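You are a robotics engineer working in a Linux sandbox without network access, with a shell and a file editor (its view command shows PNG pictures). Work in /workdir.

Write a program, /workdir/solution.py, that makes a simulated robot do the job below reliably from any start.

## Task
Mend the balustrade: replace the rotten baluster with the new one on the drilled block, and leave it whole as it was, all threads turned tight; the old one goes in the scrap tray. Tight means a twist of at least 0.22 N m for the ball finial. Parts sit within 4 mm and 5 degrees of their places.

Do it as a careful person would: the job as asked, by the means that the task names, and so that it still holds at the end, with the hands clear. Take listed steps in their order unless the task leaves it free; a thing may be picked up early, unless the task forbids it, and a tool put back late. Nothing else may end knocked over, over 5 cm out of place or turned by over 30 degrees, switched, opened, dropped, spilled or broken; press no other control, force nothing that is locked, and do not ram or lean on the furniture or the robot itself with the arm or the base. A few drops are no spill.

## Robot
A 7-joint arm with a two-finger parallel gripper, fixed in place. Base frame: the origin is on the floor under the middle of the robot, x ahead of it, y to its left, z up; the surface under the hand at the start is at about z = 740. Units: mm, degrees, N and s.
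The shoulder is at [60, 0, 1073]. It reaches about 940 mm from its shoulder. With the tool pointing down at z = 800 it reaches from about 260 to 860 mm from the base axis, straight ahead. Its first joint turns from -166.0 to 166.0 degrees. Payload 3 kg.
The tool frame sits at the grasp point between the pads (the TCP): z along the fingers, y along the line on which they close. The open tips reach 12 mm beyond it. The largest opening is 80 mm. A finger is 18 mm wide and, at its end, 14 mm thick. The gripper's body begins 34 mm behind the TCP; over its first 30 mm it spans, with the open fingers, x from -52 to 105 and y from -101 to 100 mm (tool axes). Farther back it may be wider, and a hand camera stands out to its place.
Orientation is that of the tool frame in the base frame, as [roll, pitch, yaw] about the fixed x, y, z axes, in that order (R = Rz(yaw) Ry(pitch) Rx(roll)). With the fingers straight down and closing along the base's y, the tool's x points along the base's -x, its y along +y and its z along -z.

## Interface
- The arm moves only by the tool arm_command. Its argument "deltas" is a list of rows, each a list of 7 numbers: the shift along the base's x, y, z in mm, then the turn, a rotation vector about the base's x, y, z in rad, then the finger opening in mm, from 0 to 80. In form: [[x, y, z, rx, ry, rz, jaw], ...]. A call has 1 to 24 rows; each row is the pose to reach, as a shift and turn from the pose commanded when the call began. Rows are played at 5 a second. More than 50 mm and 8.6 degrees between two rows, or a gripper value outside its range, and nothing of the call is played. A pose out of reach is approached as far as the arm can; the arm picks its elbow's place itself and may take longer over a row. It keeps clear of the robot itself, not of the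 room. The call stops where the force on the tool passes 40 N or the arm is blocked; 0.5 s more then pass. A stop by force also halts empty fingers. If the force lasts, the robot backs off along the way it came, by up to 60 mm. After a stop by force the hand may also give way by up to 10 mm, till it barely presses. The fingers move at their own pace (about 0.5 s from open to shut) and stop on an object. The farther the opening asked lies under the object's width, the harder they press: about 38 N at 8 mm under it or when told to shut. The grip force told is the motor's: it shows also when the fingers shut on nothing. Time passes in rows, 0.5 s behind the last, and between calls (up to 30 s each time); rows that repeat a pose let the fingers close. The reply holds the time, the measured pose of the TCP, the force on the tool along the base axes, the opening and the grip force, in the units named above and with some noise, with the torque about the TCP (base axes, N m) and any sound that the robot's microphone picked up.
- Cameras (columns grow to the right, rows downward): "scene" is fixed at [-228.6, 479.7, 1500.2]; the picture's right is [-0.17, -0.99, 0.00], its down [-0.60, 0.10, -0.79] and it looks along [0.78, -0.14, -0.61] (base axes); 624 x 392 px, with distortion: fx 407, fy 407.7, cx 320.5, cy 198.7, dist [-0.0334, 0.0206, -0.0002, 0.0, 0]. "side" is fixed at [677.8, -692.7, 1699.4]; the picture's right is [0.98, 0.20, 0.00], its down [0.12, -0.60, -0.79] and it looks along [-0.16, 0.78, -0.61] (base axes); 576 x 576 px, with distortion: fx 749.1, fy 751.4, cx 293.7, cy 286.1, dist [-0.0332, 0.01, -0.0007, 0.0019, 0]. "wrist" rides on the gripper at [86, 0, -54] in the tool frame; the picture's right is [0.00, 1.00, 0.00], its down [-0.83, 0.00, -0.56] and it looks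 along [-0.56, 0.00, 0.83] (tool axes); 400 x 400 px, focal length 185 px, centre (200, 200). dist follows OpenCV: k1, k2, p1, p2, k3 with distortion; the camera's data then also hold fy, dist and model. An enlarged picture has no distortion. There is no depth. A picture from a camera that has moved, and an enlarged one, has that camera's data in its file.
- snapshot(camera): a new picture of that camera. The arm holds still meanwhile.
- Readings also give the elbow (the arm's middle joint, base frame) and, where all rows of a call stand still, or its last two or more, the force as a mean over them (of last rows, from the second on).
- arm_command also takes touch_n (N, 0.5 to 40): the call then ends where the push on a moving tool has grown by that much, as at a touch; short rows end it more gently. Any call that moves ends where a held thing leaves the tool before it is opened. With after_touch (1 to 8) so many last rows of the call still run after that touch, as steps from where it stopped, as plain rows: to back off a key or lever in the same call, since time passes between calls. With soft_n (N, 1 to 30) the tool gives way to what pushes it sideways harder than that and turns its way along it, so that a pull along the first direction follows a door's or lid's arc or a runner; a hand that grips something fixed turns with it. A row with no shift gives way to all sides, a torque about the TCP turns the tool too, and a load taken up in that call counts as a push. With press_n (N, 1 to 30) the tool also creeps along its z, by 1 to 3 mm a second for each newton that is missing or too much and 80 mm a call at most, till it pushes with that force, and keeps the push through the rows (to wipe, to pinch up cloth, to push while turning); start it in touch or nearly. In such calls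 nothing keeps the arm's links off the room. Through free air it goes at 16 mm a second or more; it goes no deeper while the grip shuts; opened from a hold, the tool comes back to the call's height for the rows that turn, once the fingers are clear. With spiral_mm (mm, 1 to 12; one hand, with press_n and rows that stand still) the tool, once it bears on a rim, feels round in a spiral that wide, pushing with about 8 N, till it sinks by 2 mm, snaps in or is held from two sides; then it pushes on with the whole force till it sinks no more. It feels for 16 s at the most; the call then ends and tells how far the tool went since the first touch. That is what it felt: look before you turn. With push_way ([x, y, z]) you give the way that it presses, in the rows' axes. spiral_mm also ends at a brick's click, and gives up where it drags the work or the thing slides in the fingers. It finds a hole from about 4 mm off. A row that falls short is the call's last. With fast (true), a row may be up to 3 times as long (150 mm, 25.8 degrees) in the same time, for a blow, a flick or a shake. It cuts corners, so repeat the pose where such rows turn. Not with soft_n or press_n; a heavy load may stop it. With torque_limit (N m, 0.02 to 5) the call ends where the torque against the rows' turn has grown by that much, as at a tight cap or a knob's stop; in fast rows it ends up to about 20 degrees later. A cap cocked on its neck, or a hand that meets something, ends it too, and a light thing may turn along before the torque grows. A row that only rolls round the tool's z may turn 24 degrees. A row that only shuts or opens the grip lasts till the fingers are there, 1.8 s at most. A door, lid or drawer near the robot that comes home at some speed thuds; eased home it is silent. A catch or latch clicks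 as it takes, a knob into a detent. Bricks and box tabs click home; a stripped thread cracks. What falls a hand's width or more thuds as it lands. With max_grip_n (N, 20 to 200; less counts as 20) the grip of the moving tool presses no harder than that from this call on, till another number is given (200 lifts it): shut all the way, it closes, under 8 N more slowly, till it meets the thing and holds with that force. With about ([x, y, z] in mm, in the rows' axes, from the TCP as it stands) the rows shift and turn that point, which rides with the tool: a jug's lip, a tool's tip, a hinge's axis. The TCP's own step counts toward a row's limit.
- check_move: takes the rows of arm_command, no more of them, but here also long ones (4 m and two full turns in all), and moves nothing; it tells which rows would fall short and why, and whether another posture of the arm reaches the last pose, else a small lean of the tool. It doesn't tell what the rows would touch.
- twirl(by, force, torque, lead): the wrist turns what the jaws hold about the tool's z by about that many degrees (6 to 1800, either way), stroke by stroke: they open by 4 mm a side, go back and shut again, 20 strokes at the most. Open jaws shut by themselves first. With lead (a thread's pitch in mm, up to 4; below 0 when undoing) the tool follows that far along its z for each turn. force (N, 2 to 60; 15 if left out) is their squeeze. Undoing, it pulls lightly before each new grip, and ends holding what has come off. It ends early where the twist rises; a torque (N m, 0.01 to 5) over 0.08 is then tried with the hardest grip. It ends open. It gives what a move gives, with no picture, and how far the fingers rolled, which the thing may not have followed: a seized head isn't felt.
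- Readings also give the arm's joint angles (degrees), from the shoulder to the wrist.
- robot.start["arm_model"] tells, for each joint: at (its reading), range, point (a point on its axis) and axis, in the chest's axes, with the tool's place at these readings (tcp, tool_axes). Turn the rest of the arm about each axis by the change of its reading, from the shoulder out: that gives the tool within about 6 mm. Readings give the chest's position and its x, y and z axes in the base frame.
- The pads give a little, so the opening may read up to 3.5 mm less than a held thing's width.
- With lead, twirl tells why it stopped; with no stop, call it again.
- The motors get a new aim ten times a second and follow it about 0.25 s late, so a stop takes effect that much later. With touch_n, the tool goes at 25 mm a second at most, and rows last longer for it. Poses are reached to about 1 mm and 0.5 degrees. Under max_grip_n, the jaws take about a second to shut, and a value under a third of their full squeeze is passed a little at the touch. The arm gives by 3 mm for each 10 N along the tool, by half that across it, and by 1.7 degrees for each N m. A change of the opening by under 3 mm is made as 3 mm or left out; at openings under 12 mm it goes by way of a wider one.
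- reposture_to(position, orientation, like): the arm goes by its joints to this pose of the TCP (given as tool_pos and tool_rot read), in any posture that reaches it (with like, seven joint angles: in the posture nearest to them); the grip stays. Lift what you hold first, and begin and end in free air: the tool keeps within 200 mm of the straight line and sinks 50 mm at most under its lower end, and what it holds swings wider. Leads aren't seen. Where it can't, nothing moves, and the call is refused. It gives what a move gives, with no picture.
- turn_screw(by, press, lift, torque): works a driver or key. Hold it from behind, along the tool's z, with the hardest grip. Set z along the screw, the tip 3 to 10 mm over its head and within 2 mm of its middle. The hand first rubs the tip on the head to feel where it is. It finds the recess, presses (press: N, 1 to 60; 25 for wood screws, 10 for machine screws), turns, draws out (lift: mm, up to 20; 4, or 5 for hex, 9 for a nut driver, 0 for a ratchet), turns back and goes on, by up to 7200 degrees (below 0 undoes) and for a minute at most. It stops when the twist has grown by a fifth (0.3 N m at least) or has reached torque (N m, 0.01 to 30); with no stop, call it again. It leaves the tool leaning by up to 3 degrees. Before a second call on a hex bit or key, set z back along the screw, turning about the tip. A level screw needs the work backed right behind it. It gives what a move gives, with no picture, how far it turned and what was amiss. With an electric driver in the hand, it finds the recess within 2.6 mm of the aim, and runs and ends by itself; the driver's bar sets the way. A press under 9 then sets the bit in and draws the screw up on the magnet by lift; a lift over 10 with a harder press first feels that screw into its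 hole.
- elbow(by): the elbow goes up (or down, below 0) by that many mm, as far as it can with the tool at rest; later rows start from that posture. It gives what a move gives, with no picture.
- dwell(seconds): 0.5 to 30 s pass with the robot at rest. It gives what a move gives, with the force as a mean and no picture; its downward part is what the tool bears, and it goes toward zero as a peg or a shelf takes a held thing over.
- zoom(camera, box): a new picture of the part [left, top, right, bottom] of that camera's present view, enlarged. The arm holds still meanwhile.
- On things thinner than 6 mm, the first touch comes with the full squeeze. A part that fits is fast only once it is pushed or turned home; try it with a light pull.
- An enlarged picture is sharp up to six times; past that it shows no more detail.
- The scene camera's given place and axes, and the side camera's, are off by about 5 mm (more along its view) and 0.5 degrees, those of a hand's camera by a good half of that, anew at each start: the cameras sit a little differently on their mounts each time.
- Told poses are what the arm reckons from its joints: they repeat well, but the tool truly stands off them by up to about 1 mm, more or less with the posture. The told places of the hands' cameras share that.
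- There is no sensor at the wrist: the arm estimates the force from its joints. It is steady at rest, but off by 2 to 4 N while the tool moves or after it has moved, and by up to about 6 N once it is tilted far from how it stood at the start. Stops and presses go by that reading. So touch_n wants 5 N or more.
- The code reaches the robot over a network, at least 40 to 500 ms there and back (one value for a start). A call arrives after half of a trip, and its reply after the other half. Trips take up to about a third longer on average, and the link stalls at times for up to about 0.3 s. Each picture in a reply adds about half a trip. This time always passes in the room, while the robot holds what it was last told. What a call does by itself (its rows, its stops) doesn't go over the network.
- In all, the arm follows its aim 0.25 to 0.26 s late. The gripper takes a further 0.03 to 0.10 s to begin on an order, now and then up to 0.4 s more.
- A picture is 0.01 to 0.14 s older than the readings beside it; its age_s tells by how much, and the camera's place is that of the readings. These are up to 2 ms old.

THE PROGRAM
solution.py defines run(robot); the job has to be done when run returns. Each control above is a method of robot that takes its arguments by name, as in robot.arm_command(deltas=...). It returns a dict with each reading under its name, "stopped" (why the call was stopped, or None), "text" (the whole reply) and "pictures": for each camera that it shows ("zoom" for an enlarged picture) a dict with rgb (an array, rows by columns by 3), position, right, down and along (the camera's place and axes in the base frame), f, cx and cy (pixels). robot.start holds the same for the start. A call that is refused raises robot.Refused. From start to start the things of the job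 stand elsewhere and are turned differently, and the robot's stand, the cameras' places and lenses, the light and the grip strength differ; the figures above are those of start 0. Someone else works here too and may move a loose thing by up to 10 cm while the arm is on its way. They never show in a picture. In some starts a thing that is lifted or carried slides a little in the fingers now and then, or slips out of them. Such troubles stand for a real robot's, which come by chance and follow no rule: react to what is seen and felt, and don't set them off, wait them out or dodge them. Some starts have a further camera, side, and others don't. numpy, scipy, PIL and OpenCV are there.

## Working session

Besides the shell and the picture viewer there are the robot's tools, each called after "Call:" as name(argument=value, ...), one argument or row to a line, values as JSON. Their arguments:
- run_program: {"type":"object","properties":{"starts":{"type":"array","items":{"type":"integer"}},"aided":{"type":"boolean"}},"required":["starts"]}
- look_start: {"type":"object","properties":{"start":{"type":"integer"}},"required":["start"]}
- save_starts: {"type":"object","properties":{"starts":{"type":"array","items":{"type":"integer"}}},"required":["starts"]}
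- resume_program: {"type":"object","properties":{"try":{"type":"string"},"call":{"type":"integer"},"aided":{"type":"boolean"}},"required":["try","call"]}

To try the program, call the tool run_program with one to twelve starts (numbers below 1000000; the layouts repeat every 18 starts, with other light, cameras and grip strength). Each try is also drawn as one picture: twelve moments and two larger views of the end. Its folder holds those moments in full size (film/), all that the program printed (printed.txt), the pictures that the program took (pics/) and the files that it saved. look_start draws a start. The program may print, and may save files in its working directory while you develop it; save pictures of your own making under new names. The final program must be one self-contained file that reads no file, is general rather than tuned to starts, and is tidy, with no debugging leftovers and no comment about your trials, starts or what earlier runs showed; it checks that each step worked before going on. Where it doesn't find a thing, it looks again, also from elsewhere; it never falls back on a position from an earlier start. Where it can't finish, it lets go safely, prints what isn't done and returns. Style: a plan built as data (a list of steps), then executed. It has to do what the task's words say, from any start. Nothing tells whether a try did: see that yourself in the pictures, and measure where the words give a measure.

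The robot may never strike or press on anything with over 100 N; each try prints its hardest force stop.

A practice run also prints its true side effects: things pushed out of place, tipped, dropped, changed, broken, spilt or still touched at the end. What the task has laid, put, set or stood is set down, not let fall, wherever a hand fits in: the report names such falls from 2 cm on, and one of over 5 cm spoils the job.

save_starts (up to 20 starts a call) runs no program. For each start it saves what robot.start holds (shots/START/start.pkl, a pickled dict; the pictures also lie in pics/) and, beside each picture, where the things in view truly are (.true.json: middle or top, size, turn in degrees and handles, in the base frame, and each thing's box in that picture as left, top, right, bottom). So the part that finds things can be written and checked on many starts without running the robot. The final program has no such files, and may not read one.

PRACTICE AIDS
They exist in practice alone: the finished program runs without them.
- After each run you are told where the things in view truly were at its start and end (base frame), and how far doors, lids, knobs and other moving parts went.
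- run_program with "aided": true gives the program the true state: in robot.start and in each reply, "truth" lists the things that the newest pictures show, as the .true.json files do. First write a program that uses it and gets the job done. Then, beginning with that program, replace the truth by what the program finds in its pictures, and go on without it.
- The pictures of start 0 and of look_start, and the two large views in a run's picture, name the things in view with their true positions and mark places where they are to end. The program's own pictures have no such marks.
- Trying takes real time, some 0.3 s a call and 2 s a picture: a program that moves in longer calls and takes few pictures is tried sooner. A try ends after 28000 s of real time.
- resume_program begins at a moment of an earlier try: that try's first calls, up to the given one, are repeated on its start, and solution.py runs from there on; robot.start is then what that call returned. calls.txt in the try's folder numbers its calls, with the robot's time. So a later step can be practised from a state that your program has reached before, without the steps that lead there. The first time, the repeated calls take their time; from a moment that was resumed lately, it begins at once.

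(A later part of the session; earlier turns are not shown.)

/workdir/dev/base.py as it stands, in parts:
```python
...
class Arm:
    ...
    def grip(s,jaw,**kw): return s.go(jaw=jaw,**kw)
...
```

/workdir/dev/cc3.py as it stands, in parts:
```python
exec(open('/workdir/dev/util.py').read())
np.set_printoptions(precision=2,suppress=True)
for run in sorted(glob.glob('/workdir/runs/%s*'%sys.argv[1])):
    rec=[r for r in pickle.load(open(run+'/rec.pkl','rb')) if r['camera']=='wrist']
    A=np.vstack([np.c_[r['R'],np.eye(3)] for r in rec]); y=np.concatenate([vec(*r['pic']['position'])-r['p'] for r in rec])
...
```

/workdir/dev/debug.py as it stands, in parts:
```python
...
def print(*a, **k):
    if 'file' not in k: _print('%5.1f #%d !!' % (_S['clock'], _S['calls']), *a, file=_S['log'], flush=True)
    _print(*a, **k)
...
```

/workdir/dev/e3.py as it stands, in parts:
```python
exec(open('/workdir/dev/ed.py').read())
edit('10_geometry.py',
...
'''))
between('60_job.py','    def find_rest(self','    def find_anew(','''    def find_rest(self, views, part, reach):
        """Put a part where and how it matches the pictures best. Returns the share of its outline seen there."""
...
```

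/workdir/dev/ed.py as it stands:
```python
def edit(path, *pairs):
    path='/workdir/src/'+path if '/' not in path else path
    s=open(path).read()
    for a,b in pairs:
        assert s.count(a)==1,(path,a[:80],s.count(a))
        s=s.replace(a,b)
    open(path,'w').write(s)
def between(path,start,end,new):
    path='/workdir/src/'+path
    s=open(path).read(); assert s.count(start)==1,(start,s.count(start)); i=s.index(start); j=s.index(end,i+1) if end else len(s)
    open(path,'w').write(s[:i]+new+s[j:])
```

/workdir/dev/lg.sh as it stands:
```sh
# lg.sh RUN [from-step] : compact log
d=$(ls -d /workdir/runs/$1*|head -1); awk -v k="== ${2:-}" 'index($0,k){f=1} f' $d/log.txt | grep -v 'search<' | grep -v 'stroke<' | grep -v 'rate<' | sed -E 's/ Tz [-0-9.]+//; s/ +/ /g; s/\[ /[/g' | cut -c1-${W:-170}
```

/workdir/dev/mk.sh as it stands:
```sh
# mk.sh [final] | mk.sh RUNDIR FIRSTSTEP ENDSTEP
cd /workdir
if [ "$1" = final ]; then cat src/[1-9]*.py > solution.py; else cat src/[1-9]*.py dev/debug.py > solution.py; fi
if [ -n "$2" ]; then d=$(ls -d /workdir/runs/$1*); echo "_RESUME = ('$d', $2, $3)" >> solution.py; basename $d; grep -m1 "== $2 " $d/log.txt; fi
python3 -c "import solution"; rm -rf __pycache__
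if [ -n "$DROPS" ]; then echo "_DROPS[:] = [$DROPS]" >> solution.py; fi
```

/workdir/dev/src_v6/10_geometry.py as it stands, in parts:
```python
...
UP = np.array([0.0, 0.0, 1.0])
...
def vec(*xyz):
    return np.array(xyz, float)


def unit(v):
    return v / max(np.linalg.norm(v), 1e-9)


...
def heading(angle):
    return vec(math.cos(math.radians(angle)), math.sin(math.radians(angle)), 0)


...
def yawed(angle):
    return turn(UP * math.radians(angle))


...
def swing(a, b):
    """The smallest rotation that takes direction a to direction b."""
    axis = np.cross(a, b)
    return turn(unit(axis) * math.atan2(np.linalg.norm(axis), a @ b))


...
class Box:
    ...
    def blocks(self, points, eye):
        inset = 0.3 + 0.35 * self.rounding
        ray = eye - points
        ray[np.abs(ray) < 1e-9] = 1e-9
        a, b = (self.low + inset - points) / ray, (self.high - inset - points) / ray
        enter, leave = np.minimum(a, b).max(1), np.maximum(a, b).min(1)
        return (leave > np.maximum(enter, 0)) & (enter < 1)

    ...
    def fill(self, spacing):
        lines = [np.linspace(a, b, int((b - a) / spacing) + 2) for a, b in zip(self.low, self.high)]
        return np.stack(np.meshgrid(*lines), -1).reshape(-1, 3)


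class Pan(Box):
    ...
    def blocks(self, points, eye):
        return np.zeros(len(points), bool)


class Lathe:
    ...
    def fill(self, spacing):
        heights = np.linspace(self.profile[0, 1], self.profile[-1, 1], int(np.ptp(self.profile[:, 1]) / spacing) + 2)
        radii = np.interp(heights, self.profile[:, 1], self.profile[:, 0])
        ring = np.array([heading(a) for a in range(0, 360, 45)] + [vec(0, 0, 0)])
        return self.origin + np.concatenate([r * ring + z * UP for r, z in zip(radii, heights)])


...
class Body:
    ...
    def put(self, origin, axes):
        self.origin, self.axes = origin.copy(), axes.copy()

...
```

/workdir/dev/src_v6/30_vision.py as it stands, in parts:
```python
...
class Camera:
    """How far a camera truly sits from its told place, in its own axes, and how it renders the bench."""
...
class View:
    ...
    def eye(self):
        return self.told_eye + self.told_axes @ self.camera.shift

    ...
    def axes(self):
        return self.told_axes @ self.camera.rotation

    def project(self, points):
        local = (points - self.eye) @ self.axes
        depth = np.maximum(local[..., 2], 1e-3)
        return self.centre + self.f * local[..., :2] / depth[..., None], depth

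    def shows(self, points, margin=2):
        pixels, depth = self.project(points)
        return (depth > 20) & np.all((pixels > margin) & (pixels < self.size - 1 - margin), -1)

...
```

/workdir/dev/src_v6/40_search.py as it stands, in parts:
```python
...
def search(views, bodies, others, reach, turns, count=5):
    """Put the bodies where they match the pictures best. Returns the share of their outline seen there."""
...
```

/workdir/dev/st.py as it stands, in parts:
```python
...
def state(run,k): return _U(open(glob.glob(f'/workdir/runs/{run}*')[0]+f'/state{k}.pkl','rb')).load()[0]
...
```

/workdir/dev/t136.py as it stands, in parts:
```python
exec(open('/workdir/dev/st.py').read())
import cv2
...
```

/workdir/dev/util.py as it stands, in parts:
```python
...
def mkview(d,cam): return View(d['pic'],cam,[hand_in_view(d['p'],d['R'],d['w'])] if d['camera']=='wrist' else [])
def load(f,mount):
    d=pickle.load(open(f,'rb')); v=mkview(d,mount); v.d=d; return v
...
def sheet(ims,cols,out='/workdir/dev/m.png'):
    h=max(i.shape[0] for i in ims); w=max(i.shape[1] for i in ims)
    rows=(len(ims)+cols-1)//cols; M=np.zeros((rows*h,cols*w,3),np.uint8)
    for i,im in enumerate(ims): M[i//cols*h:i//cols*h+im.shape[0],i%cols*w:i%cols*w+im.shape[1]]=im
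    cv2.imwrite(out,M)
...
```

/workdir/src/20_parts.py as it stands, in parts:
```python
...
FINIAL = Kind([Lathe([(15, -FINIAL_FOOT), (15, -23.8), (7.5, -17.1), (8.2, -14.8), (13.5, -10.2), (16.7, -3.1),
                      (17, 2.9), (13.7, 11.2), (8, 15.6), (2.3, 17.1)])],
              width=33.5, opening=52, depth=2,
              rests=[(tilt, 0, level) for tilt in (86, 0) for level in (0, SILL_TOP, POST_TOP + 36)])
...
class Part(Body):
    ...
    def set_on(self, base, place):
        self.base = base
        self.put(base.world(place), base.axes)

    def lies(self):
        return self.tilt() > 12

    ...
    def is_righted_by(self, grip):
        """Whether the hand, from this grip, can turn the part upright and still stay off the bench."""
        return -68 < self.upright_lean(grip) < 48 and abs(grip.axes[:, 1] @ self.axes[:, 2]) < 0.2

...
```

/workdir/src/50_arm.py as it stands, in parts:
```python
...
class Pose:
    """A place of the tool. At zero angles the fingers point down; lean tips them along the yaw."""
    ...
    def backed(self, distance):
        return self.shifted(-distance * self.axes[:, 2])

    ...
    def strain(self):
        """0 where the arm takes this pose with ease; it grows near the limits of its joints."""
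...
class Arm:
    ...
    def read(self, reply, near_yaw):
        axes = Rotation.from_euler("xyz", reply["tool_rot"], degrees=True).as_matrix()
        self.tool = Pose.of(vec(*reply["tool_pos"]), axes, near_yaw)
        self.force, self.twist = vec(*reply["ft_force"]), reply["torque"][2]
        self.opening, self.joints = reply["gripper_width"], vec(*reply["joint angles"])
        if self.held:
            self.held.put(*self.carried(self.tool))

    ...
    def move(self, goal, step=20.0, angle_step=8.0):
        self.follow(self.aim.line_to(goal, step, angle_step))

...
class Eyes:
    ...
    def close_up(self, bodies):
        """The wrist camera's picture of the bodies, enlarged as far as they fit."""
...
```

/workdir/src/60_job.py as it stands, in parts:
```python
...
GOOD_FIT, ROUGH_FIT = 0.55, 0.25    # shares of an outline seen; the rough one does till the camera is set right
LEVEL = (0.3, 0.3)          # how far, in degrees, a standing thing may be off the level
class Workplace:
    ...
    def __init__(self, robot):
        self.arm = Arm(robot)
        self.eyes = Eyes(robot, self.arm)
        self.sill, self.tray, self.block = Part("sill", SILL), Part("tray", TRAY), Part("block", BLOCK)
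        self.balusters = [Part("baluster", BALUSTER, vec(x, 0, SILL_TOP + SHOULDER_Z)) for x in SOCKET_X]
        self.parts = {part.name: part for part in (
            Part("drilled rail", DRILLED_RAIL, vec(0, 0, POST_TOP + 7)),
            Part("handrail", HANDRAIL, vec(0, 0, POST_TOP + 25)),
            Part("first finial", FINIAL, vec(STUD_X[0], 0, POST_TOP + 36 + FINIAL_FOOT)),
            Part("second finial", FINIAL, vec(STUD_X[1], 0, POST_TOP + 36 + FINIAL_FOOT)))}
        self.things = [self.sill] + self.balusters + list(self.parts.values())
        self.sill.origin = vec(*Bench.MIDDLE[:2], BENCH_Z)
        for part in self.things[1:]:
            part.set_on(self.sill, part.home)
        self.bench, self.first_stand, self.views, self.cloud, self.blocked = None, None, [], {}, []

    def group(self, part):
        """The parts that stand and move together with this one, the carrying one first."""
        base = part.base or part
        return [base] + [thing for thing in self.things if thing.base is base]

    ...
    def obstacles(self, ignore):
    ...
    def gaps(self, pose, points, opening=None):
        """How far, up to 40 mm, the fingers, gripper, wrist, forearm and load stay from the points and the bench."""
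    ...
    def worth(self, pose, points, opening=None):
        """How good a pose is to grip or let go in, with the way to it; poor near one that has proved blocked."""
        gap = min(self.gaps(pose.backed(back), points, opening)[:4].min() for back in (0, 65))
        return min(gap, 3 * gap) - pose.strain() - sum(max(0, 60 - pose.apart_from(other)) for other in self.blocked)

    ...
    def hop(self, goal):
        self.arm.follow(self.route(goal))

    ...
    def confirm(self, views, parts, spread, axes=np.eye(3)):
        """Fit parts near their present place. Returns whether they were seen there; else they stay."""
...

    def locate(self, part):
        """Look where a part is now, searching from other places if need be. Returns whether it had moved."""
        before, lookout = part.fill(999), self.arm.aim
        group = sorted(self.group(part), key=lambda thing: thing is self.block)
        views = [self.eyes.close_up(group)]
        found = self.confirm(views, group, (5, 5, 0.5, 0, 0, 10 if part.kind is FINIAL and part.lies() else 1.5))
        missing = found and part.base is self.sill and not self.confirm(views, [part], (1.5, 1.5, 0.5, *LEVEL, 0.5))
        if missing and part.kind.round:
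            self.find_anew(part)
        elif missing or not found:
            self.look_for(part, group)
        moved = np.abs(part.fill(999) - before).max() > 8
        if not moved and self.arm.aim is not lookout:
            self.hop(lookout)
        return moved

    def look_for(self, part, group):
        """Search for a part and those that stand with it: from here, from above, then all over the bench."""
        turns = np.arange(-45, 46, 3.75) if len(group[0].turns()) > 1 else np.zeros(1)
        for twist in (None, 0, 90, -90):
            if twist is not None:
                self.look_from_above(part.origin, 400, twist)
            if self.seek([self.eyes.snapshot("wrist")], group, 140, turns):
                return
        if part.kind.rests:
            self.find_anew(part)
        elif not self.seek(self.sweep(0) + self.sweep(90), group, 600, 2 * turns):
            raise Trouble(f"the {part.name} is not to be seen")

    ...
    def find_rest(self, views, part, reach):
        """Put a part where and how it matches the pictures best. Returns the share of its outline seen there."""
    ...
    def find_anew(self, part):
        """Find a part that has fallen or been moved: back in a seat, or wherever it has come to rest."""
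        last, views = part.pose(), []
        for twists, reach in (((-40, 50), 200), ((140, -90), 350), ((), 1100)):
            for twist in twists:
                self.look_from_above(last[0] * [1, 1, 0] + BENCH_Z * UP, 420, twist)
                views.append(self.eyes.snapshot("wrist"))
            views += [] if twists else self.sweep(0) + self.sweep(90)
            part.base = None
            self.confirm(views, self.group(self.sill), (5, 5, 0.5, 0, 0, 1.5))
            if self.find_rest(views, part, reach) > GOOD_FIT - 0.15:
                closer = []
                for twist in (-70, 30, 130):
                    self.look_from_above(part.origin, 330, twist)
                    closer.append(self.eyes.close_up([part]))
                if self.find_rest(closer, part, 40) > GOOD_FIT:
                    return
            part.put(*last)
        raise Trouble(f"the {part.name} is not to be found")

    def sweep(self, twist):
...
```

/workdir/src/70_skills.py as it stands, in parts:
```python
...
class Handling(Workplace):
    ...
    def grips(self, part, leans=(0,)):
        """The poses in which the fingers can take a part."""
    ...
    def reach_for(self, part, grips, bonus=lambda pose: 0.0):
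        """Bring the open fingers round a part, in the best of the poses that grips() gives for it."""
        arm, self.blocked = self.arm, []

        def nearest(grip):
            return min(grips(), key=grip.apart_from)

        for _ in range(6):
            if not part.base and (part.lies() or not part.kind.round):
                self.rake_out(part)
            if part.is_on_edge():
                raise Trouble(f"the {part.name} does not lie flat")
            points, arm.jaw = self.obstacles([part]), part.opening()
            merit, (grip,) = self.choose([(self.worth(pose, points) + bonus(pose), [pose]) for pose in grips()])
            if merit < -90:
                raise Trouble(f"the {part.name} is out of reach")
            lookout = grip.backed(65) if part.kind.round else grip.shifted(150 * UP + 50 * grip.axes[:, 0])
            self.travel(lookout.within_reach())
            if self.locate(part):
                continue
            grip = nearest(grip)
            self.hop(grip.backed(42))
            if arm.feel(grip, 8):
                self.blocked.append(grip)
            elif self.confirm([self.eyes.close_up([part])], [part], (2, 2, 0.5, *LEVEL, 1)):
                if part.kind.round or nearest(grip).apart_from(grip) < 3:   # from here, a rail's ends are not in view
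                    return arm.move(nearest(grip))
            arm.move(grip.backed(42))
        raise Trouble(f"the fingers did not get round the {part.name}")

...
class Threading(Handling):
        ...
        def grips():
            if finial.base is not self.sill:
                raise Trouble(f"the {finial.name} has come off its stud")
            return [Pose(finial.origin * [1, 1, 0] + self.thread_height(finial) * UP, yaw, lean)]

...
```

```bash
cd /workdir && W=175 sh dev/lg.sh 071_start311 12 | sed -E 's/ J [-0-9 ]+sw [-0-9]+//' | head -60; echo; grep -B12 -A3 FORCE runs/071_start301/log.txt | sed -E 's/ +/ /g; s/\[ /[/g' | cut -c1-200
```

```text
823.2 #413 == 12 screw the first finial tight
823.2 #414 choose reach_for 48 [-48.5 0. 0. ]
831.1 #415 hop<travel<reach_for 24 [600.1 109.1 962.7] F [-0.5 -1.2 0.1] w 52.5
833.5 #416 hop<travel<reach_for 8 [600.8 109.6 834.4] F [-0.4 -0.9 0.6] w 52.5
833.5 #417 fit82 confirm<locate v74 first finial 1 0.05 [598.9 107.2 769. ] yaw 129.7 tilt 0.0 d [-1.5 -2.7 0. ] 
838.1 #419 hop<travel<look_from_above 16 [509.5 91.4 1140.2] F [-1.3 0.2 0.8] w 52.5
838.1 #421 choose reach_for 36 [-66.3 0. 0. ]
844.4 #422 hop<travel<reach_for 17 [645.6 141.7 834.1] F [0. -1.6 0.9] w 52.5
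844.4 #423 fit83 confirm<locate v77 first finial 1 0.29 [650.9 140.8 769. ] yaw 129.7 tilt 0.0 d [5.6 -1.9 0.1] 
849.0 #425 hop<travel<look_from_above 16 [554.7 120.2 1140. ] F [-1.1 -0.2 0.3] w 52.5
853.3 #427 hop<locate<reach_for 16 [645.1 142.9 834.4] F [-1.2 -0.9 0.7] w 52.5
854.4 #428 hop<reach_for<take 2 [646.3 143.3 811.2] F [-0.2 0.2 1.2] w 52.5
856.8 #429 reach_for<take<fetch 9 {'touch_n': 8} [647.2 143. 781.5] F [-0.1 -1.9 2. ] w 52.5 stopped in row 7: the force on the tool changed by as much as was asked; the comma
858.1 #430 reach_for<take<fetch 5 {'touch_n': 8} [647.9 142.6 781.5] F [0.5 -2.3 3.1] w 52.5 stopped in row 2: the force on the tool changed by as much as was asked; the comma
859.2 #431 move<reach_for<take 2 [644.7 144.2 810. ] F [-0.2 -1.2 0.3] w 52.5
859.2 #432 choose reach_for 35 [3.8 0. 0. ]
863.5 #433 hop<travel<reach_for 9 [645.2 143.8 833.1] F [-0.5 -0.7 0.9] w 52.5
863.5 #434 fit84 confirm<locate v80 first finial 1 0.27 [642.3 144.9 768.6] yaw 129.7 tilt 0.0 d [-4. 1.4 -0.4] 
868.2 #436 hop<travel<look_from_above 16 [554.4 121.6 1139.1] F [1. -0.4 0.2] w 52.5
872.5 #438 hop<locate<reach_for 16 [645. 143.9 833.5] F [-0.1 0.1 1.1] w 52.5
873.6 #439 hop<reach_for<take 2 [644.8 144. 810.5] F [0. -0.5 0.3] w 52.5
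876.5 #440 reach_for<take<fetch 9 {'touch_n': 8} [645. 143.7 768.2] F [-1.7 -1.5 2.3] w 52.5
876.5 #441 fit85 confirm<reach_for v83 first finial 1 0.29 [647. 143.3 769.9] yaw 129.7 tilt 0.2 d [0.9 -0.2 1. ] 
878.1 #442 move<reach_for<take 3 [644.4 144.1 810.4] F [-0.2 -0.5 -0.1] w 52.5
878.1 #443 choose reach_for 35 [43.8 0. 0. ]
881.7 #444 hop<travel<reach_for 5 [644.7 143.8 832.7] F [-0.2 -0.2 1. ] w 52.5
881.7 #445 fit86 confirm<locate v84 first finial 1 0.33 [644.4 137.1 768.8] yaw 129.7 tilt 0.0 d [-1.7 -6.5 -0.2] 
886.4 #447 hop<travel<look_from_above 16 [554.5 122.5 1138.7] F [-1.1 -1.4 -0.3] w 52.5
890.8 #449 hop<locate<reach_for 16 [645. 144.5 833.7] F [-0.6 -0.6 0.9] w 52.5
892.0 #450 hop<reach_for<take 2 [645. 143.6 809.7] F [0. -0.7 1.1] w 52.5
894.8 #451 reach_for<take<fetch 9 {'touch_n': 8} [644.8 144.2 767.8] F [-0.7 -1. 1.2] w 52.5
894.8 #452 fit87 confirm<reach_for v87 first finial 1 0.21 [646.1 146.1 769.7] yaw 129.7 tilt 0.0 d [-0. 2.7 0.7] 
896.5 #453 move<reach_for<take 3 [644. 144.4 809.9] F [-1. 1. 0.1] w 52.5
896.5 #454 choose reach_for 35 [3.8 0. 0. ]
900.3 #455 hop<travel<reach_for 5 [644.4 144.1 832.9] F [-0.6 -0.3 -0.4] w 52.5
900.3 #456 fit88 confirm<locate v88 first finial 1 0.25 [642.5 144.6 768.7] yaw 129.7 tilt 0.0 d [-3.6 1.2 -0.3] 
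905.0 #458 hop<travel<look_from_above 16 [554.7 121.3 1139.1] F [0.1 -0.1 1.6] w 52.5
909.4 #460 hop<locate<reach_for 16 [644.6 144.3 832.8] F [-1.3 0. 1. ] w 52.5
910.5 #461 hop<reach_for<take 2 [644.6 144.2 809.9] F [-0.7 -0.6 1.3] w 52.5
913.4 #462 reach_for<take<fetch 9 {'touch_n': 8} [645. 144. 768.6] F [-0.4 -0.3 1.5] w 52.5
913.4 #463 fit89 confirm<reach_for v91 first finial 1 0.28 [647. 143.4 770. ] yaw 129.7 tilt 0.1 d [0.9 -0.2 1. ] 
915.0 #464 move<reach_for<take 3 [644.6 143.7 810.1] F [-0.5 -0.7 0.5] w 52.5
915.0 #465 choose reach_for 35 [-6.2 0. 0. ]
918.1 #466 hop<travel<reach_for 2 [644.4 144.3 833.2] F [-0.9 0.3 1.7] w 52.5
918.1 #467 fit90 confirm<locate v92 first finial 1 0.33 [642.6 145.8 768.5] yaw 129.7 tilt 0.0 d [-3.4 2.2 -0.5] 
922.8 #469 hop<travel<look_from_above 16 [554.6 122.1 1139.7] F [-1.7 -0.3 1. ] w 52.5
927.1 #471 hop<locate<reach_for 16 [645.2 143.5 833.2] F [-0.7 -0.1 1.1] w 52.5
928.2 #472 hop<reach_for<take 2 [644.8 143.7 810.5] F [0.4 -0.4 0.6] w 52.5
931.1 #473 reach_for<take<fetch 9 {'touch_n': 8} [645.1 144.2 768. ] F [-0.2 -0.7 1.5] w 52.5
931.1 #474 fit91 confirm<reach_for v95 first finial 1 0.29 [648.5 145.3 768.8] yaw 129.7 tilt 0.1 d [2.2 1.7 -0.2] 
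932.7 #475 move<reach_for<take 3 [644.5 143.4 809.9] F [-0.9 -1.3 -0.8] w 52.5
932.7 #475 !! screw the first finial tight: the fingers did not get round the first finial
933.6 #476 recover<g<attempt 1 [644.6 143.4 809.9] F [-1. -1.5 -0.2] w 70.5
935.1 #477 move<recover<g 4 [644.7 144.2 855.2] F [-0.3 0.7 1.2] w 70.5
935.1 #477 == 12 screw the first finial tight
935.1 #478 choose reach_for 35 [-76.2 0. 0. ]
940.0 #479 hop<travel<reach_for 9 [645. 143.5 833.3] F [-0.1 0.5 0.8] w 52.5
940.0 #480 fit92 confirm<locate v96 first finial 1 0.27 [652.4 142.3 769.7] yaw 129.7 tilt 0.0 d [6. -1.3 0.8] 
944.6 #482 hop<travel<look_from_above 16 [554.6 121.8 1139.6] F [-1.3 -1.1 -0.3] w 52.5
949.0 #484 hop<locate<reach_for 16 [644.6 143.7 833.4] F [-1.6 -1.1 0.7] w 52.5

758.2 #372 fit42 confirm<locate v45 sill 5 0.89 [817.4 151.9 739.2] yaw 62.5 tilt 0.1 d [0.4 0. 0.5] 
758.2 #373 fit43 confirm<check_balusters v46 baluster 1 0.89 [780.2 80.3 840.2] yaw 62.5 tilt 0.1 d [0.1 0.2 0.1] 
758.2 #373 fit44 confirm<check_balusters v46 baluster 1 0.79 [805. 128.2 840.1] yaw 62.5 tilt 0.2 d [-0. 0.3 -0. ] 
758.2 #373 fit45 confirm<check_balusters v46 new baluster 1 0.80 [829.8 176.2 840.2] yaw 62.5 tilt 0.1 d [-0.2 0.4 0. ] 
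758.2 #373 fit46 confirm<check_balusters v46 baluster 1 0.87 [854.8 223.2 840. ] yaw 62.5 tilt 0.1 d [-0.2 -0.5 -0.1] 
758.2 #374 choose reach_for 38 [108.7 -0. 0. ]
764.9 #375 hop<travel<reach_for 24 [236.2 362.6 962.1] F [-1.3 1.2 1.6] Tz 0.09 w 52.2 J 29 -18 35 153 15 43 -55 sw 11
766.4 #376 hop<travel<reach_for 4 [236.2 362.6 904.9] F [1.3 0.8 1. ] Tz 0.1 w 52.2 J 26 -8 39 155 10 31 -51 sw 5
766.4 #377 fit47 confirm<locate v47 drilled rail 1 0.87 [220.1 409.9 746.5] yaw 108.7 tilt 0.0 d [-0.5 -0. -0. ] 
768.7 #378 hop<reach_for<take 6 [220.2 409.7 797. ] F [0.1 -0.2 1.2] Tz 0.07 w 52.2 J 35 19 27 146 -30 18 -17 sw -12
771.0 #379 reach_for<take<put_rail_back 9 {'touch_n': 8} [219.5 410.3 766.3] F [-1.6 1.2 1.3] Tz 0.21 w 52.0 stopped in row 6: the force on the tool changed by as much as was asked; the commanded pos 
772.2 #380 reach_for<take<put_rail_back 4 {'touch_n': 8} [219.7 410.3 766.3] F [1.1 -0.7 7.9] Tz -0.07 w 52.0 stopped in row 2: the force on the tool changed by as much as was asked; the commanded pos
773.1 #381 FORCE stopped in row 2: the force on the tool passed its limit at 40 N (the readings are from after the stop); the commanded pose is now the measured one
773.1 #381 move<reach_for<take 2 [219.5 410.3 766.4] F [-1.5 0. 1. ] Tz 0.0 w 52.2 stopped in row 2: the force on the tool passed its limit at 40 N (the readings are from af J 40 25 21 144 -36 15 -12 
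773.1 #381 !! put the drilled rail back: the arm was stopped (stopped in row 2: the force on the tool passed its limit at 40 N (the readings are from after the stop); the commanded pose is now the mea
774.0 #382 recover<g<attempt 1 [219.4 410.3 766.4] F [-1.9 0.2 -0.3] Tz 0.03 w 70.2 J 40 25 21 144 -36 15 -12 sw -13
```

```bash
cd /workdir && grep -A14 FORCE runs/071_start301/log.txt | tail -11 | sed -E 's/ +/ /g; s/\[ /[/g' | cut -c1-170; python3 - <<'E'
import glob,re
n=0
for f in sorted(glob.glob('/workdir/runs/0[67]*/log.txt')):
    lo=[]
    for l in open(f):
        m=re.search(r'\[([-\d. ]+)\] F .* J ([-\d ]+) sw',l)
        if m:
            p=[float(x) for x in m.group(1).split()]; J=[int(x) for x in m.group(2).split()]
            if abs(J[5])<20 and p[2]<800: lo.append((J[5],round(((p[0]-60)**2+p[1]**2)**.5),'passed its limit' in l))
    if lo: n+=1; print(f[14:26],len(lo),min(lo),sum(x[2] for x in lo),end=' | ')
print(n,len(glob.glob('/workdir/runs/0[67]*/log.txt')))
E
grep -l FORCE runs/0[67]*/log.txt | tr '\n' ' '; python3 dev/vf.py 071_start311 450 4 v74 v75 v77 v83
```

```text
775.5 #383 move<recover<g 4 [219.2 409.8 811.4] F [-0.2 -0.6 -2.7] Tz -0.03 w 70.2 J 32 17 31 147 -27 20 -20 sw -11
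775.5 #383 == 9 put the drilled rail back
781.3 #384 hop<travel<look_from_above 24 [735.4 201. 1058.5] F [-0.6 0.3 0.3] Tz -0.07 w 70.2 J 4 35 15 69 -5 82 36 sw -10
782.8 #385 hop<travel<look_from_above 4 [784.5 151.2 1060. ] F [0.3 0.7 0.3] Tz 0.1 w 70.2 J 4 46 12 50 -3 90 43 sw -9
782.8 #386 fit48 confirm<locate v48 sill 5 0.87 [817.1 151.6 739.5] yaw 62.5 tilt 0.1 d [-0.3 -0.3 0.3] 
782.8 #387 fit49 confirm<check_balusters v49 baluster 1 0.86 [779.7 80.1 840.5] yaw 62.5 tilt 0.1 d [-0.2 0.2 0. ] 
782.8 #387 fit50 confirm<check_balusters v49 baluster 1 0.84 [804.5 128. 840.4] yaw 62.5 tilt 0.2 d [-0.2 0.1 -0. ] 
782.8 #387 fit51 confirm<check_balusters v49 new baluster 1 0.80 [829.3 176. 840.5] yaw 62.5 tilt 0.1 d [-0.2 0.1 0. ] 
782.8 #387 fit52 confirm<check_balusters v49 baluster 1 0.87 [854.4 222.9 840.3] yaw 62.5 tilt 0.2 d [0. -0. -0.1] 
782.8 #388 choose reach_for 37 [108.7 -0. -0. ]
789.7 #389 hop<travel<reach_for 24 [235.8 362.5 962.4] F [0.5 0.8 1.2] Tz 0.15 w 52.2 J 28 -18 37 152 16 43 -56 sw 11
067_start128 11 (16, 475, False) 0 | 067_start129 9 (3, 379, False) 0 | 067_start130 34 (10, 422, False) 0 | 067_start131 4 (0, 611, False) 0 | 067_start132 8 (3, 523, False) 0 | 067_start133 21 (3, 672, False) 0 | 067_start134 18 (5, 534, False) 0 | 067_start136 4 (12, 575, False) 0 | 067_start137 3 (6, 409, False) 0 | 068_start209 6 (16, 507, False) 0 | 068_start210 9 (2, 567, False) 0 | 068_start211 14 (7, 443, False) 0 | 068_start212 2 (8, 484, False) 0 | 068_start214 2 (-8, 583, False) 0 | 068_start216 20 (-11, 546, False) 0 | 068_start217 11 (-13, 544, False) 0 | 068_start218 2 (18, 659, False) 0 | 068_start219 16 (3, 386, False) 0 | 068_start220 13 (13, 462, False) 0 | 069_start213 2 (16, 491, False) 0 | 069_start217 14 (0, 540, False) 0 | 069_start219 14 (5,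 393, False) 0 | 070_start218 4 (18, 525, False) 0 | 071_start301 20 (7, 444, False) 1 | 071_start302 2 (5, 487, False) 0 | 071_start303 2 (16, 492, False) 0 | 071_start304 12 (-7, 584, False) 0 | 071_start306 10 (-11, 553, False) 0 | 071_start307 10 (-13, 548, False) 0 | 071_start308 5 (17, 658, False) 0 | 071_start309 16 (5, 403, False) 0 | 071_start310 11 (14, 463, False) 0 | 071_start311 8 (4, 391, False) 0 | 071_start312 12 (4, 526, False) 0 | 34 40
runs/067_start131/log.txt runs/068_start219/log.txt runs/071_start301/log.txt 
```

View /workdir/dev/m.png

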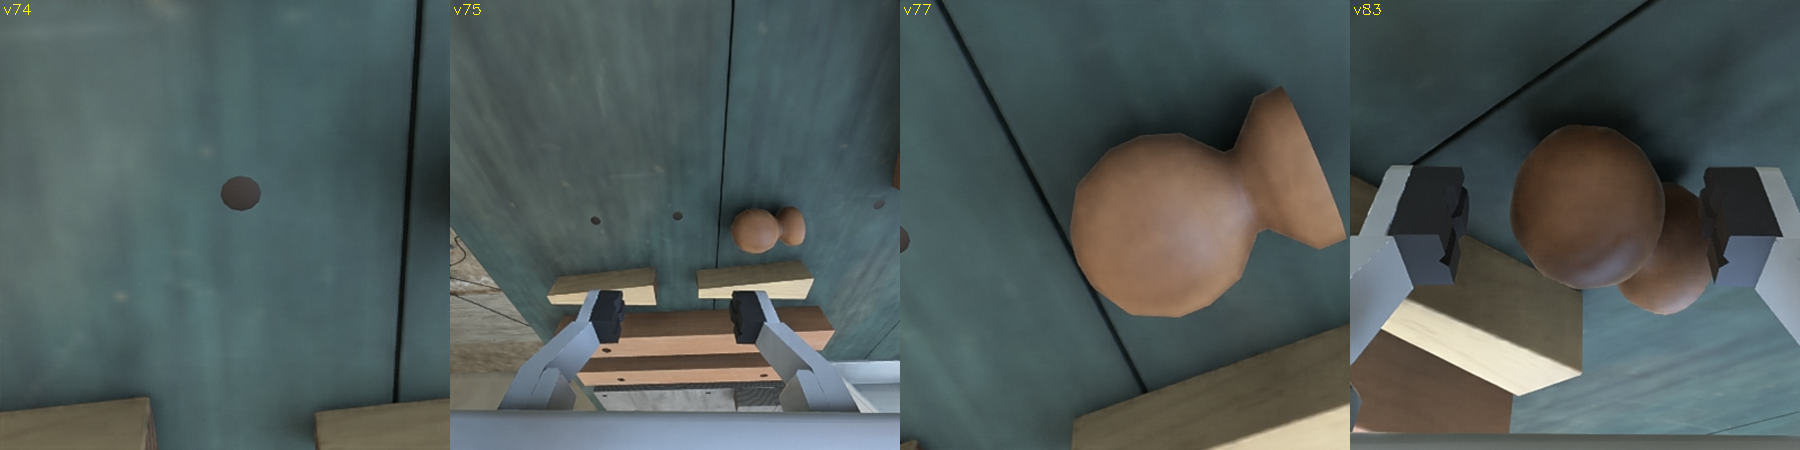

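```bash
cd /workdir && grep "set_down" runs/071_start311/log.txt | head -8 | sed -E 's/ +/ /g; s/\[ /[/g; s/ J [-0-9 ]+sw [-0-9]+//' | cut -c1-150; grep -n "heard" runs/071_start311/log.txt | cut -c1-200; cat > dev/seen.py <<'E'
"""seen.py run x y z : crops of all pictures that show this point"""
exec(open('/workdir/dev/util.py').read())
run=glob.glob(f'/workdir/runs/{sys.argv[1]}*')[0]; P=vec(*map(float,sys.argv[2:5])); ims=[]
for n,r in enumerate(pickle.load(open(run+'/rec.pkl','rb'))):
    if n<int(sys.argv[5]) or n>int(sys.argv[6]): continue
    v=mkview(r,Camera())
    if v.shows(P[None],8)[0] and not any(h.blocks(P[None].copy(),v.eye)[0] for h in v.hand):
        px,d=v.project(P[None]); h=v.f*90/d[0]
        im=cv2.warpAffine(v.rgb[...,::-1],np.array([[100/h,0,100-px[0,0]*100/h],[0,100/h,100-px[0,1]*100/h]]),(200,200))
        cv2.putText(im,'v%d'%n,(3,14),0,.5,(0,255,255),1); ims.append(im)
sheet(ims[::1+len(ims)//17],8)
E
python3 dev/seen.py 071_start311 615 120 760 17 76
```

```text
188.0 #87 hop<travel<set_down 11 [599.6 109.5 823.3] F [-0.3 -0.8 0.4] Tz 0.2 w 33.9
188.0 #88 fit9 check_hold<set_down v16 first finial 1 0.97 [601. 109.6 824.5] yaw 129.7 tilt 0.4 d [1.1 0. 1.2] 
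189.8 #89 move<set_down<take_off_finial 1 [598.6 109.6 817.4] F [0. 0.1 -1.1] Tz 0.16 w 33.9
193.4 #90 set_down<take_off_finial<f 10 {'touch_n': 6} [599. 109.8 767.9] F [-0.6 -0.2 0.1] Tz 0.13 w 33.9 stopped in row 10: the force on the tool ch
194.5 #91 let_go<release<set_down 1 [599. 109.8 767.8] F [-0.8 -0.1 0.2] Tz 0.13 w 51.9
195.9 #92 move<release<set_down 4 [598.6 109.8 812.2] F [-1.4 0.4 -0.5] Tz -0.13 w 51.9
336.2 #158 hop<travel<set_down 12 [354. 270.3 1219.6] F [-0.1 0.2 0.2] Tz 0.01 w 32.4
343.8 #160 hop<travel<set_down 24 [232.2 544.6 853.3] F [-0.8 -1.1 -0.6] Tz 0.11 w 32.4
```

View /workdir/dev/m.png

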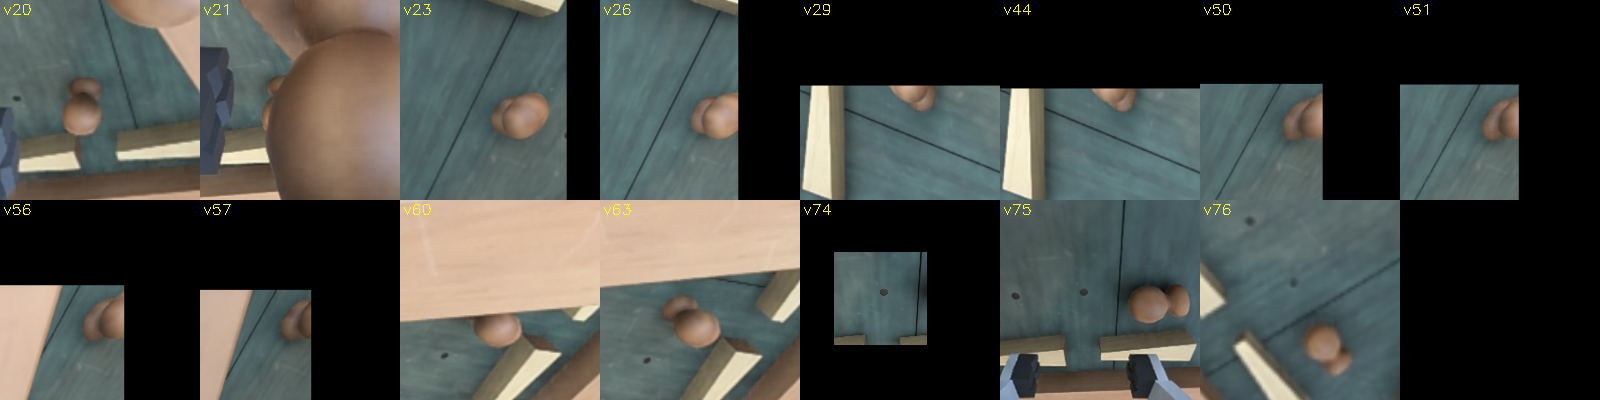

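```bash
cd /workdir && cat > /tmp/e2.py <<'E'
exec(open('/workdir/dev/ed.py').read())
between('60_job.py','    def locate(self, part):','    def look_for(self','''    def locate(self, part):
        """Look where a part is now, searching from other places if need be. Returns whether it had moved."""
        before, lookout = part.fill(999), self.arm.aim

        def moved():
            return np.abs(part.fill(999) - before).max() > 8

        group = sorted(self.group(part), key=lambda thing: thing is self.block)
        views = [self.eyes.close_up(group)]
        found = self.confirm(views, group, (5, 5, 0.5, 0, 0, 10 if part.kind is FINIAL and part.lies() else 1.5))
        missing = found and part.base is self.sill and not self.confirm(views, [part], (1.5, 1.5, 0.5, *LEVEL, 0.5))
        if missing and part.kind.round:
            self.find_anew(part)
        elif missing or not found:
            self.look_for(part, group)
            if part.kind.rests and not part.base and not moved():   # it is there, but it may have tipped over
                self.find_anew(part)
        if not moved() and self.arm.aim is not lookout:
            self.hop(lookout)
        return moved()

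''')
edit('src/60_job.py',
 ("""                if self.find_rest(closer, part, 40) > GOOD_FIT:
                    return
""","""                if self.find_rest(closer, part, 40) > GOOD_FIT:
                    if not part.kind.round and part.axes[:, 0] @ last[1][:, 0] < 0:     # its ends look alike
                        part.axes = part.axes @ yawed(180)
                    return
"""))
edit('src/70_skills.py',
 ("""            arm.move(grip.backed(42))
        raise""","""            arm.move(grip.backed(42), step=12)
        raise"""))
E
python3 /tmp/e2.py; grep -n "axes" src/90_plan.py src/20_parts.py | cut -c1-170
```

```text
src/90_plan.py:113:            return -Pose.of(self.sill.world(rail.home), yawed(self.sill.yaw() - rail.yaw()) @ pose.axes).strain()
src/20_parts.py:71:        self.put(base.world(place), base.axes)
src/20_parts.py:77:        return not self.kind.round and abs(self.axes[2, 1]) > 0.5
src/20_parts.py:80:        return self.axes[:, 2 if self.kind.round else 0]
src/20_parts.py:84:        if self.lies() if self.kind.round else abs(self.axes[2, 0]) > 0.05:
src/20_parts.py:95:        head = self.axes[:, 2] * (-1 if self.kind is BALUSTER and self.local(grip.position)[2] < 0 else 1)
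src/20_parts.py:100:        return -68 < self.upright_lean(grip) < 48 and abs(grip.axes[:, 1] @ self.axes[:, 2]) < 0.2
```

```bash
cd /workdir && sh dev/mk.sh 071_start311 12 16
```

```text
071_start311
823.2 #413 == 12 screw the first finial tight
```

Call:
resume_program(
  try="071_start311",
  call=413,
)

```text
start 311: the program ran to its end; ended at 953 s after 67 calls; force stops 0; side effects: none; picture: runs/072_start311/film.png
truly, at the start (base frame, mm): balustrade sill middle [584.0, 348.0, 846.0], turned -28.0 degrees; baluster middle [512.0, 386.0, 841.0], turned -28.0 degrees; baluster middle [409.0, 222.0, 829.0], turned -10.0 degrees; baluster middle [607.0, 335.0, 841.0], turned -28.0 degrees; baluster middle [655.0, 310.0, 841.0], turned -28.0 degrees; drilled rail middle [584.0, 348.0, 913.0], turned -28.0 degrees; handrail middle [584.0, 348.0, 931.0], turned -28.0 degrees; ball finial middle [464.0, 411.0, 965.0], turned -28.0 degrees; ball finial middle [703.0, 285.0, 965.0], turned -28.0 degrees; rotten baluster middle [560.0, 361.0, 841.0], turned -28.0 degrees; scrap tray top [41.0, 677.0, 744.0], turned -45.0 degrees; drilled block middle [409.0, 222.0, 752.0], turned -10.0 degrees
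truly, at the end (base frame, mm): balustrade sill middle [588.0, 353.0, 846.0], turned -28.0 degrees; baluster middle [516.0, 391.0, 841.0], turned -28.0 degrees; baluster middle [564.0, 365.0, 841.0], turned 80.0 degrees; baluster middle [611.0, 340.0, 841.0], turned -28.0 degrees; baluster middle [659.0, 314.0, 841.0], turned -28.0 degrees; drilled rail middle [587.0, 353.0, 913.0], turned -28.0 degrees; handrail middle [588.0, 353.0, 931.0], turned -28.0 degrees; ball finial middle [469.0, 417.0, 965.0], turned 79.0 degrees; ball finial middle [627.0, 246.0, 756.0], turned -142.0 degrees; rotten baluster middle [36.0, 672.0, 757.0], turned 134.0 degrees; scrap tray top [41.0, 678.0, 744.0], turned -45.0 degrees; drilled block middle [409.0, 222.0, 752.0], turned -10.0 degrees
screw the first finial tight: the first finial slipped out
screw the first finial tight: the arm was stopped (the pose was not reached)
screw the first finial tight: the arm was stopped (the pose was not reached)
screw the first finial tight: the arm was stopped (the pose was not reached)
Not done: screw the first finial tight; set the balustrade straight; check the balustrade; stand clear
```

```bash
cd /workdir && W=200 sh dev/lg.sh 072_start311 12 | grep -v "confirm<find_anew\|hop<travel<look" | cut -c1-190 | head -70
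```

```text
 0.0 #414 == 12 screw the first finial tight
 0.0 #415 choose reach_for 48 [-48.5 0. 0. ]
831.2 #416 hop<travel<reach_for 24 [600.1 109. 962.6] F [-0.6 -1.3 1.4] w 52.5 J 45 9 -34 125 8 46 54 sw 6
833.5 #417 hop<travel<reach_for 8 [600.8 109.2 833.9] F [-0.3 -1.4 0.6] w 52.5 J 40 26 -27 126 23 32 43 sw 14
833.5 #418 fit0 confirm<locate v1 first finial 1 0.03 [606.1 104.6 769. ] yaw 129.7 tilt 0.0 d [5.7 -5.3 0.1] 
838.2 #422 choose reach_for 33 [-75.3 0. 0. ]
844.6 #423 hop<travel<reach_for 17 [640.5 151.7 834.6] F [-0.5 -1.3 0.3] w 52.5 J 42 32 -28 115 25 37 73 sw 17
844.6 #424 fit1 confirm<locate v4 first finial 1 0.22 [646.3 150.9 768.9] yaw 129.7 tilt 0.0 d [6.4 -1.4 -0. ] 
869.1 #438 choose reach_for 24 [50.6 0. 0. ]
876.0 #439 hop<travel<reach_for 13 [646.1 154.6 828.6] F [-1.5 -1.1 0.6] w 64.5 J 40 33 -26 113 23 37 -51 sw 16
876.0 #440 fit21 confirm<locate v12 first finial 1 0.96 [645.1 153.8 757.3] yaw -39.4 tilt 85.8 d [-0.9 -0.8 -0.3] 
877.4 #441 hop<reach_for<take 2 [645.2 153.2 805.8] F [-0.5 0.2 0.3] w 64.5 J 39 36 -24 113 24 35 -52 sw 16
880.4 #442 reach_for<take<fetch 9 {'touch_n': 8} [645.8 153.8 764.1] F [-0.2 -0.7 0. ] w 64.5 J 36 41 -21 111 26 32 -53 sw 17
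880.4 #443 fit22 confirm<reach_for v13 first finial 1 0.94 [645.3 154.2 756.3] yaw -39.3 tilt 85.9 d [0.2 0.4 -0.9] 
881.6 #444 move<reach_for<take 1 [645.7 153.8 763.3] F [-1.1 -1.2 0.9] w 64.5 J 36 41 -21 111 26 32 -53 sw 17
885.3 #445 take<fetch<screw_on 12 {'max_grip_n': 200} [645.6 154.1 763.3] F [-0.1 -0.8 -1.8] w 31.8 J 36 41 -21 111 26 32 -53 sw 17
887.0 #446 pull<lift<_l 5 {'touch_n': 9} [645.3 154.3 776.7] F [-0.7 -2.1 0.4] w 31.8 J 37 39 -22 112 26 33 -52 sw 16
887.0 #447 choose parking 200 [-19.3 -0.1 0. ]
896.0 #448 hop<travel<set_down 24 [567.3 327. 1000.6] F [-1. 0. 0.4] w 25.2 stopped in row 14: the held thing left the tool; the commanded pose is now the measured on heard: thud J 61 15 -30
896.0 #448 !! screw the first finial tight: the first finial slipped out
896.9 #449 recover<g<attempt 1 [567.2 327.1 1000.8] F [-0.6 -0.7 0.7] w 43.2 J 61 15 -30 111 10 55 -1 sw 9
898.4 #450 move<recover<g 4 [567.7 326.1 1045.8] F [-0.7 0.1 -0.1] w 43.2 J 61 12 -30 108 7 61 0 sw 7
917.7 #460 == 12 screw the first finial tight
917.7 #461 choose reach_for -20 [38.9 24. 0. ]
927.7 #462 hop<travel<reach_for 24 [594.7 220.6 905.9] F [-1.7 -0.8 -0.5] w 64.2 J 47 16 -21 132 50 13 -58 sw 9
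929.8 #463 hop<travel<reach_for 7 [603.9 228.7 821.2] F [-0.3 -0.2 -0.3] w 64.2 J 38 29 -9 124 71 8 -77 sw 11
929.8 #464 fit41 confirm<locate v19 first finial 1 0.94 [621.6 249.9 757. ] yaw -140.6 tilt 85.8 d [-1.4 -1.2 0.4] 
931.3 #465 hop<reach_for<take 2 [610.1 233.1 801.2] F [-0.7 0.8 -0.7] w 64.2 J 36 33 -7 121 74 7 -80 sw 11
934.1 #466 reach_for<take<stand_up 9 {'touch_n': 8} [624.4 245.3 766.5] F [-1.9 -0.9 -1.9] w 64.2 the forearm leant on something, up to 24 N J 34 40 -4 114 77 6 -84 sw 10
934.1 #467 fit42 confirm<reach_for v20 first finial 1 0.90 [621.9 250.3 756.3] yaw -140.1 tilt 85.7 d [0.3 0.4 -0.7] 
935.4 #468 move<reach_for<take 1 [624.7 247. 765.9] F [-1. 0.8 0.3] w 64.2 the forearm leant on something, up to 25 N J 34 40 -4 114 77 6 -84 sw 10
935.4 #468 !! screw the first finial tight: the arm was stopped (the pose was not reached)
936.4 #469 recover<g<attempt 1 [625. 245.6 765.6] F [-1.6 -1. 0.1] w 80.1 stopped in row 1: the arm was blocked (forearm on something outside); the commanded pose i the forearm leant on some
937.9 #470 move<recover<g 4 [610.5 233.6 805.9] F [0. -0.4 -1.5] w 80.1 J 35 32 -6 121 73 7 -81 sw 10
937.9 #470 == 12 screw the first finial tight
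937.9 #471 choose reach_for -17 [39.9 24. 0. ]
940.2 #472 hop<travel<reach_for 1 [603.7 227.6 821.2] F [-0.3 -0.7 -0.7] w 63.9 J 36 29 -8 124 70 8 -77 sw 10
940.2 #473 fit43 confirm<locate v21 first finial 1 0.94 [621.7 250.1 756.8] yaw -140.5 tilt 85.7 d [-0.2 -0.2 0.5] 
941.6 #474 hop<reach_for<take 2 [610.8 233.2 800.6] F [-0.5 -1. -0.9] w 63.9 J 35 33 -6 121 73 7 -80 sw 10
944.5 #475 reach_for<take<stand_up 9 {'touch_n': 8} [624.6 245.9 765.2] F [-0.5 -0.7 -0.8] w 63.9 the forearm leant on something, up to 17 N J 34 40 -4 114 77 6 -84 sw 10
944.5 #476 fit44 confirm<reach_for v22 first finial 1 0.89 [621.8 250.3 755.9] yaw -140.1 tilt 85.6 d [0. 0.2 -0.8] 
945.7 #477 move<reach_for<take 1 [624.8 246.8 765.2] F [-0.4 -1.1 -1.4] w 63.9 the forearm leant on something, up to 22 N J 33 40 -4 114 77 6 -84 sw 10
945.7 #477 !! screw the first finial tight: the arm was stopped (the pose was not reached)
946.8 #478 recover<g<attempt 1 [624.1 245.9 764.9] F [-0.1 -0.4 -0.8] w 80.1 the forearm leant on something, up to 22 N J 33 40 -3 114 78 5 -85 sw 10
948.3 #479 move<recover<g 4 [609. 232.6 801.3] F [-0.5 -0.2 -1.7] w 80.1 the forearm leant on something, up to 22 N J 35 32 -6 121 73 7 -81 sw 10
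948.3 #479 !! screw the first finial tight: the arm was stopped (the pose was not reached)
953.0 #480 !! Not done: screw the first finial tight; set the balustrade straight; check the balustrade; stand clear
```

```bash
cd /workdir && grep -c "leant" runs/0[4-7]*/log.txt | grep -v ":0"; cat dev/st.py; cat > /tmp/t.py <<'E'
exec(open('/workdir/dev/st.py').read())
job=state('072_start311',12); job.blocked=[]
f=job.parts['first finial']; f.put(vec(621.9,250.3,756.3), Pose(vec(0,0,0),0).axes@np.eye(3)); f.axes=swing(UP,unit(vec(*heading(39.5+180)[:2],0.07)))
job.parts['second finial'].set_on(job.sill,job.parts['second finial'].home)
pts=job.obstacles([f]); job.arm.jaw=64
for sgn in (1,-1):
    f.axes=swing(UP,unit(vec(*(sgn*heading(39.5))[:2],0.07)))
    r=sorted([(round(job.worth(p,pts)),p.angles.round().tolist(),np.minimum(job.gaps(p,pts),job.gaps(p.backed(65),pts)).round().tolist(),round(p.strain()),bool(f.is_righted_by(p))) for p in job.grips(f)],reverse=True)
    for x in r[:9]: print(x)
    print()
E
python3 /tmp/t.py
```

```text
runs/057_start125/log.txt:1
runs/067_start137/log.txt:3
runs/072_start311/log.txt:7
exec(open('/workdir/dev/util.py').read())
class _U(pickle.Unpickler):
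    def persistent_load(s, i): return None if i in('robot','view') else globals()[i[2:]] if i[0]=='g' else globals()[i[2:]].solids
    def find_class(s,m,n): return globals()[n] if n in globals() and m.split('.')[0] not in ('numpy','builtins','scipy') else super().find_class(m,n)
def state(run,k): return _U(open(glob.glob(f'/workdir/runs/{run}*')[0]+f'/state{k}.pkl','rb')).load()[0]
def detail(j,pose,pts,op=None):
    return ' '.join('%s:%s'%(b.name[:4],[int(min(99,s.distance(b.local(pts)).min())) for s in b.solids]) for b in j.moving_bodies(pose,op or j.arm.jaw))
(2, [70.0, 24.0, 0.0], [9.0, 10.0, 8.0, 40.0], 6, False)
(-23, [40.0, 24.0, 0.0], [1.0, 3.0, -2.0, 40.0], 17, False)
(-39, [70.0, 12.0, 0.0], [10.0, -3.0, -13.0, 40.0], 0, False)
(-62, [40.0, 12.0, 0.0], [2.0, -11.0, -21.0, 40.0], 0, False)
(-67, [190.0, -22.0, 0.0], [-4.0, -18.0, -11.0, 40.0], 14, False)
(-67, [-50.0, -44.0, 0.0], [-6.0, -22.0, -14.0, 40.0], 0, False)
(-84, [10.0, 24.0, 0.0], [-4.0, -22.0, -9.0, 40.0], 17, False)
(-87, [10.0, 12.0, 0.0], [-4.0, -29.0, -26.0, 37.0], 0, False)
(-87, [-50.0, -22.0, 0.0], [-3.0, -29.0, -15.0, 40.0], 0, False)

(2, [70.0, 24.0, 0.0], [9.0, 10.0, 8.0, 40.0], 6, False)
(-23, [40.0, 24.0, 0.0], [1.0, 3.0, -2.0, 40.0], 17, True)
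(-39, [70.0, 12.0, 0.0], [10.0, -3.0, -13.0, 40.0], 0, False)
(-62, [40.0, 12.0, 0.0], [2.0, -11.0, -21.0, 40.0], 0, False)
(-67, [190.0, -22.0, 0.0], [-4.0, -18.0, -11.0, 40.0], 14, False)
(-84, [10.0, 24.0, 0.0], [-4.0, -22.0, -9.0, 40.0], 17, False)
(-84, [-50.0, -44.0, 0.0], [-5.0, -28.0, -21.0, 40.0], 0, False)
(-87, [10.0, 12.0, 0.0], [-4.0, -29.0, -26.0, 37.0], 0, False)
(-95, [70.0, 0.0, 0.0], [9.0, -32.0, -27.0, 40.0], 0, False)
```

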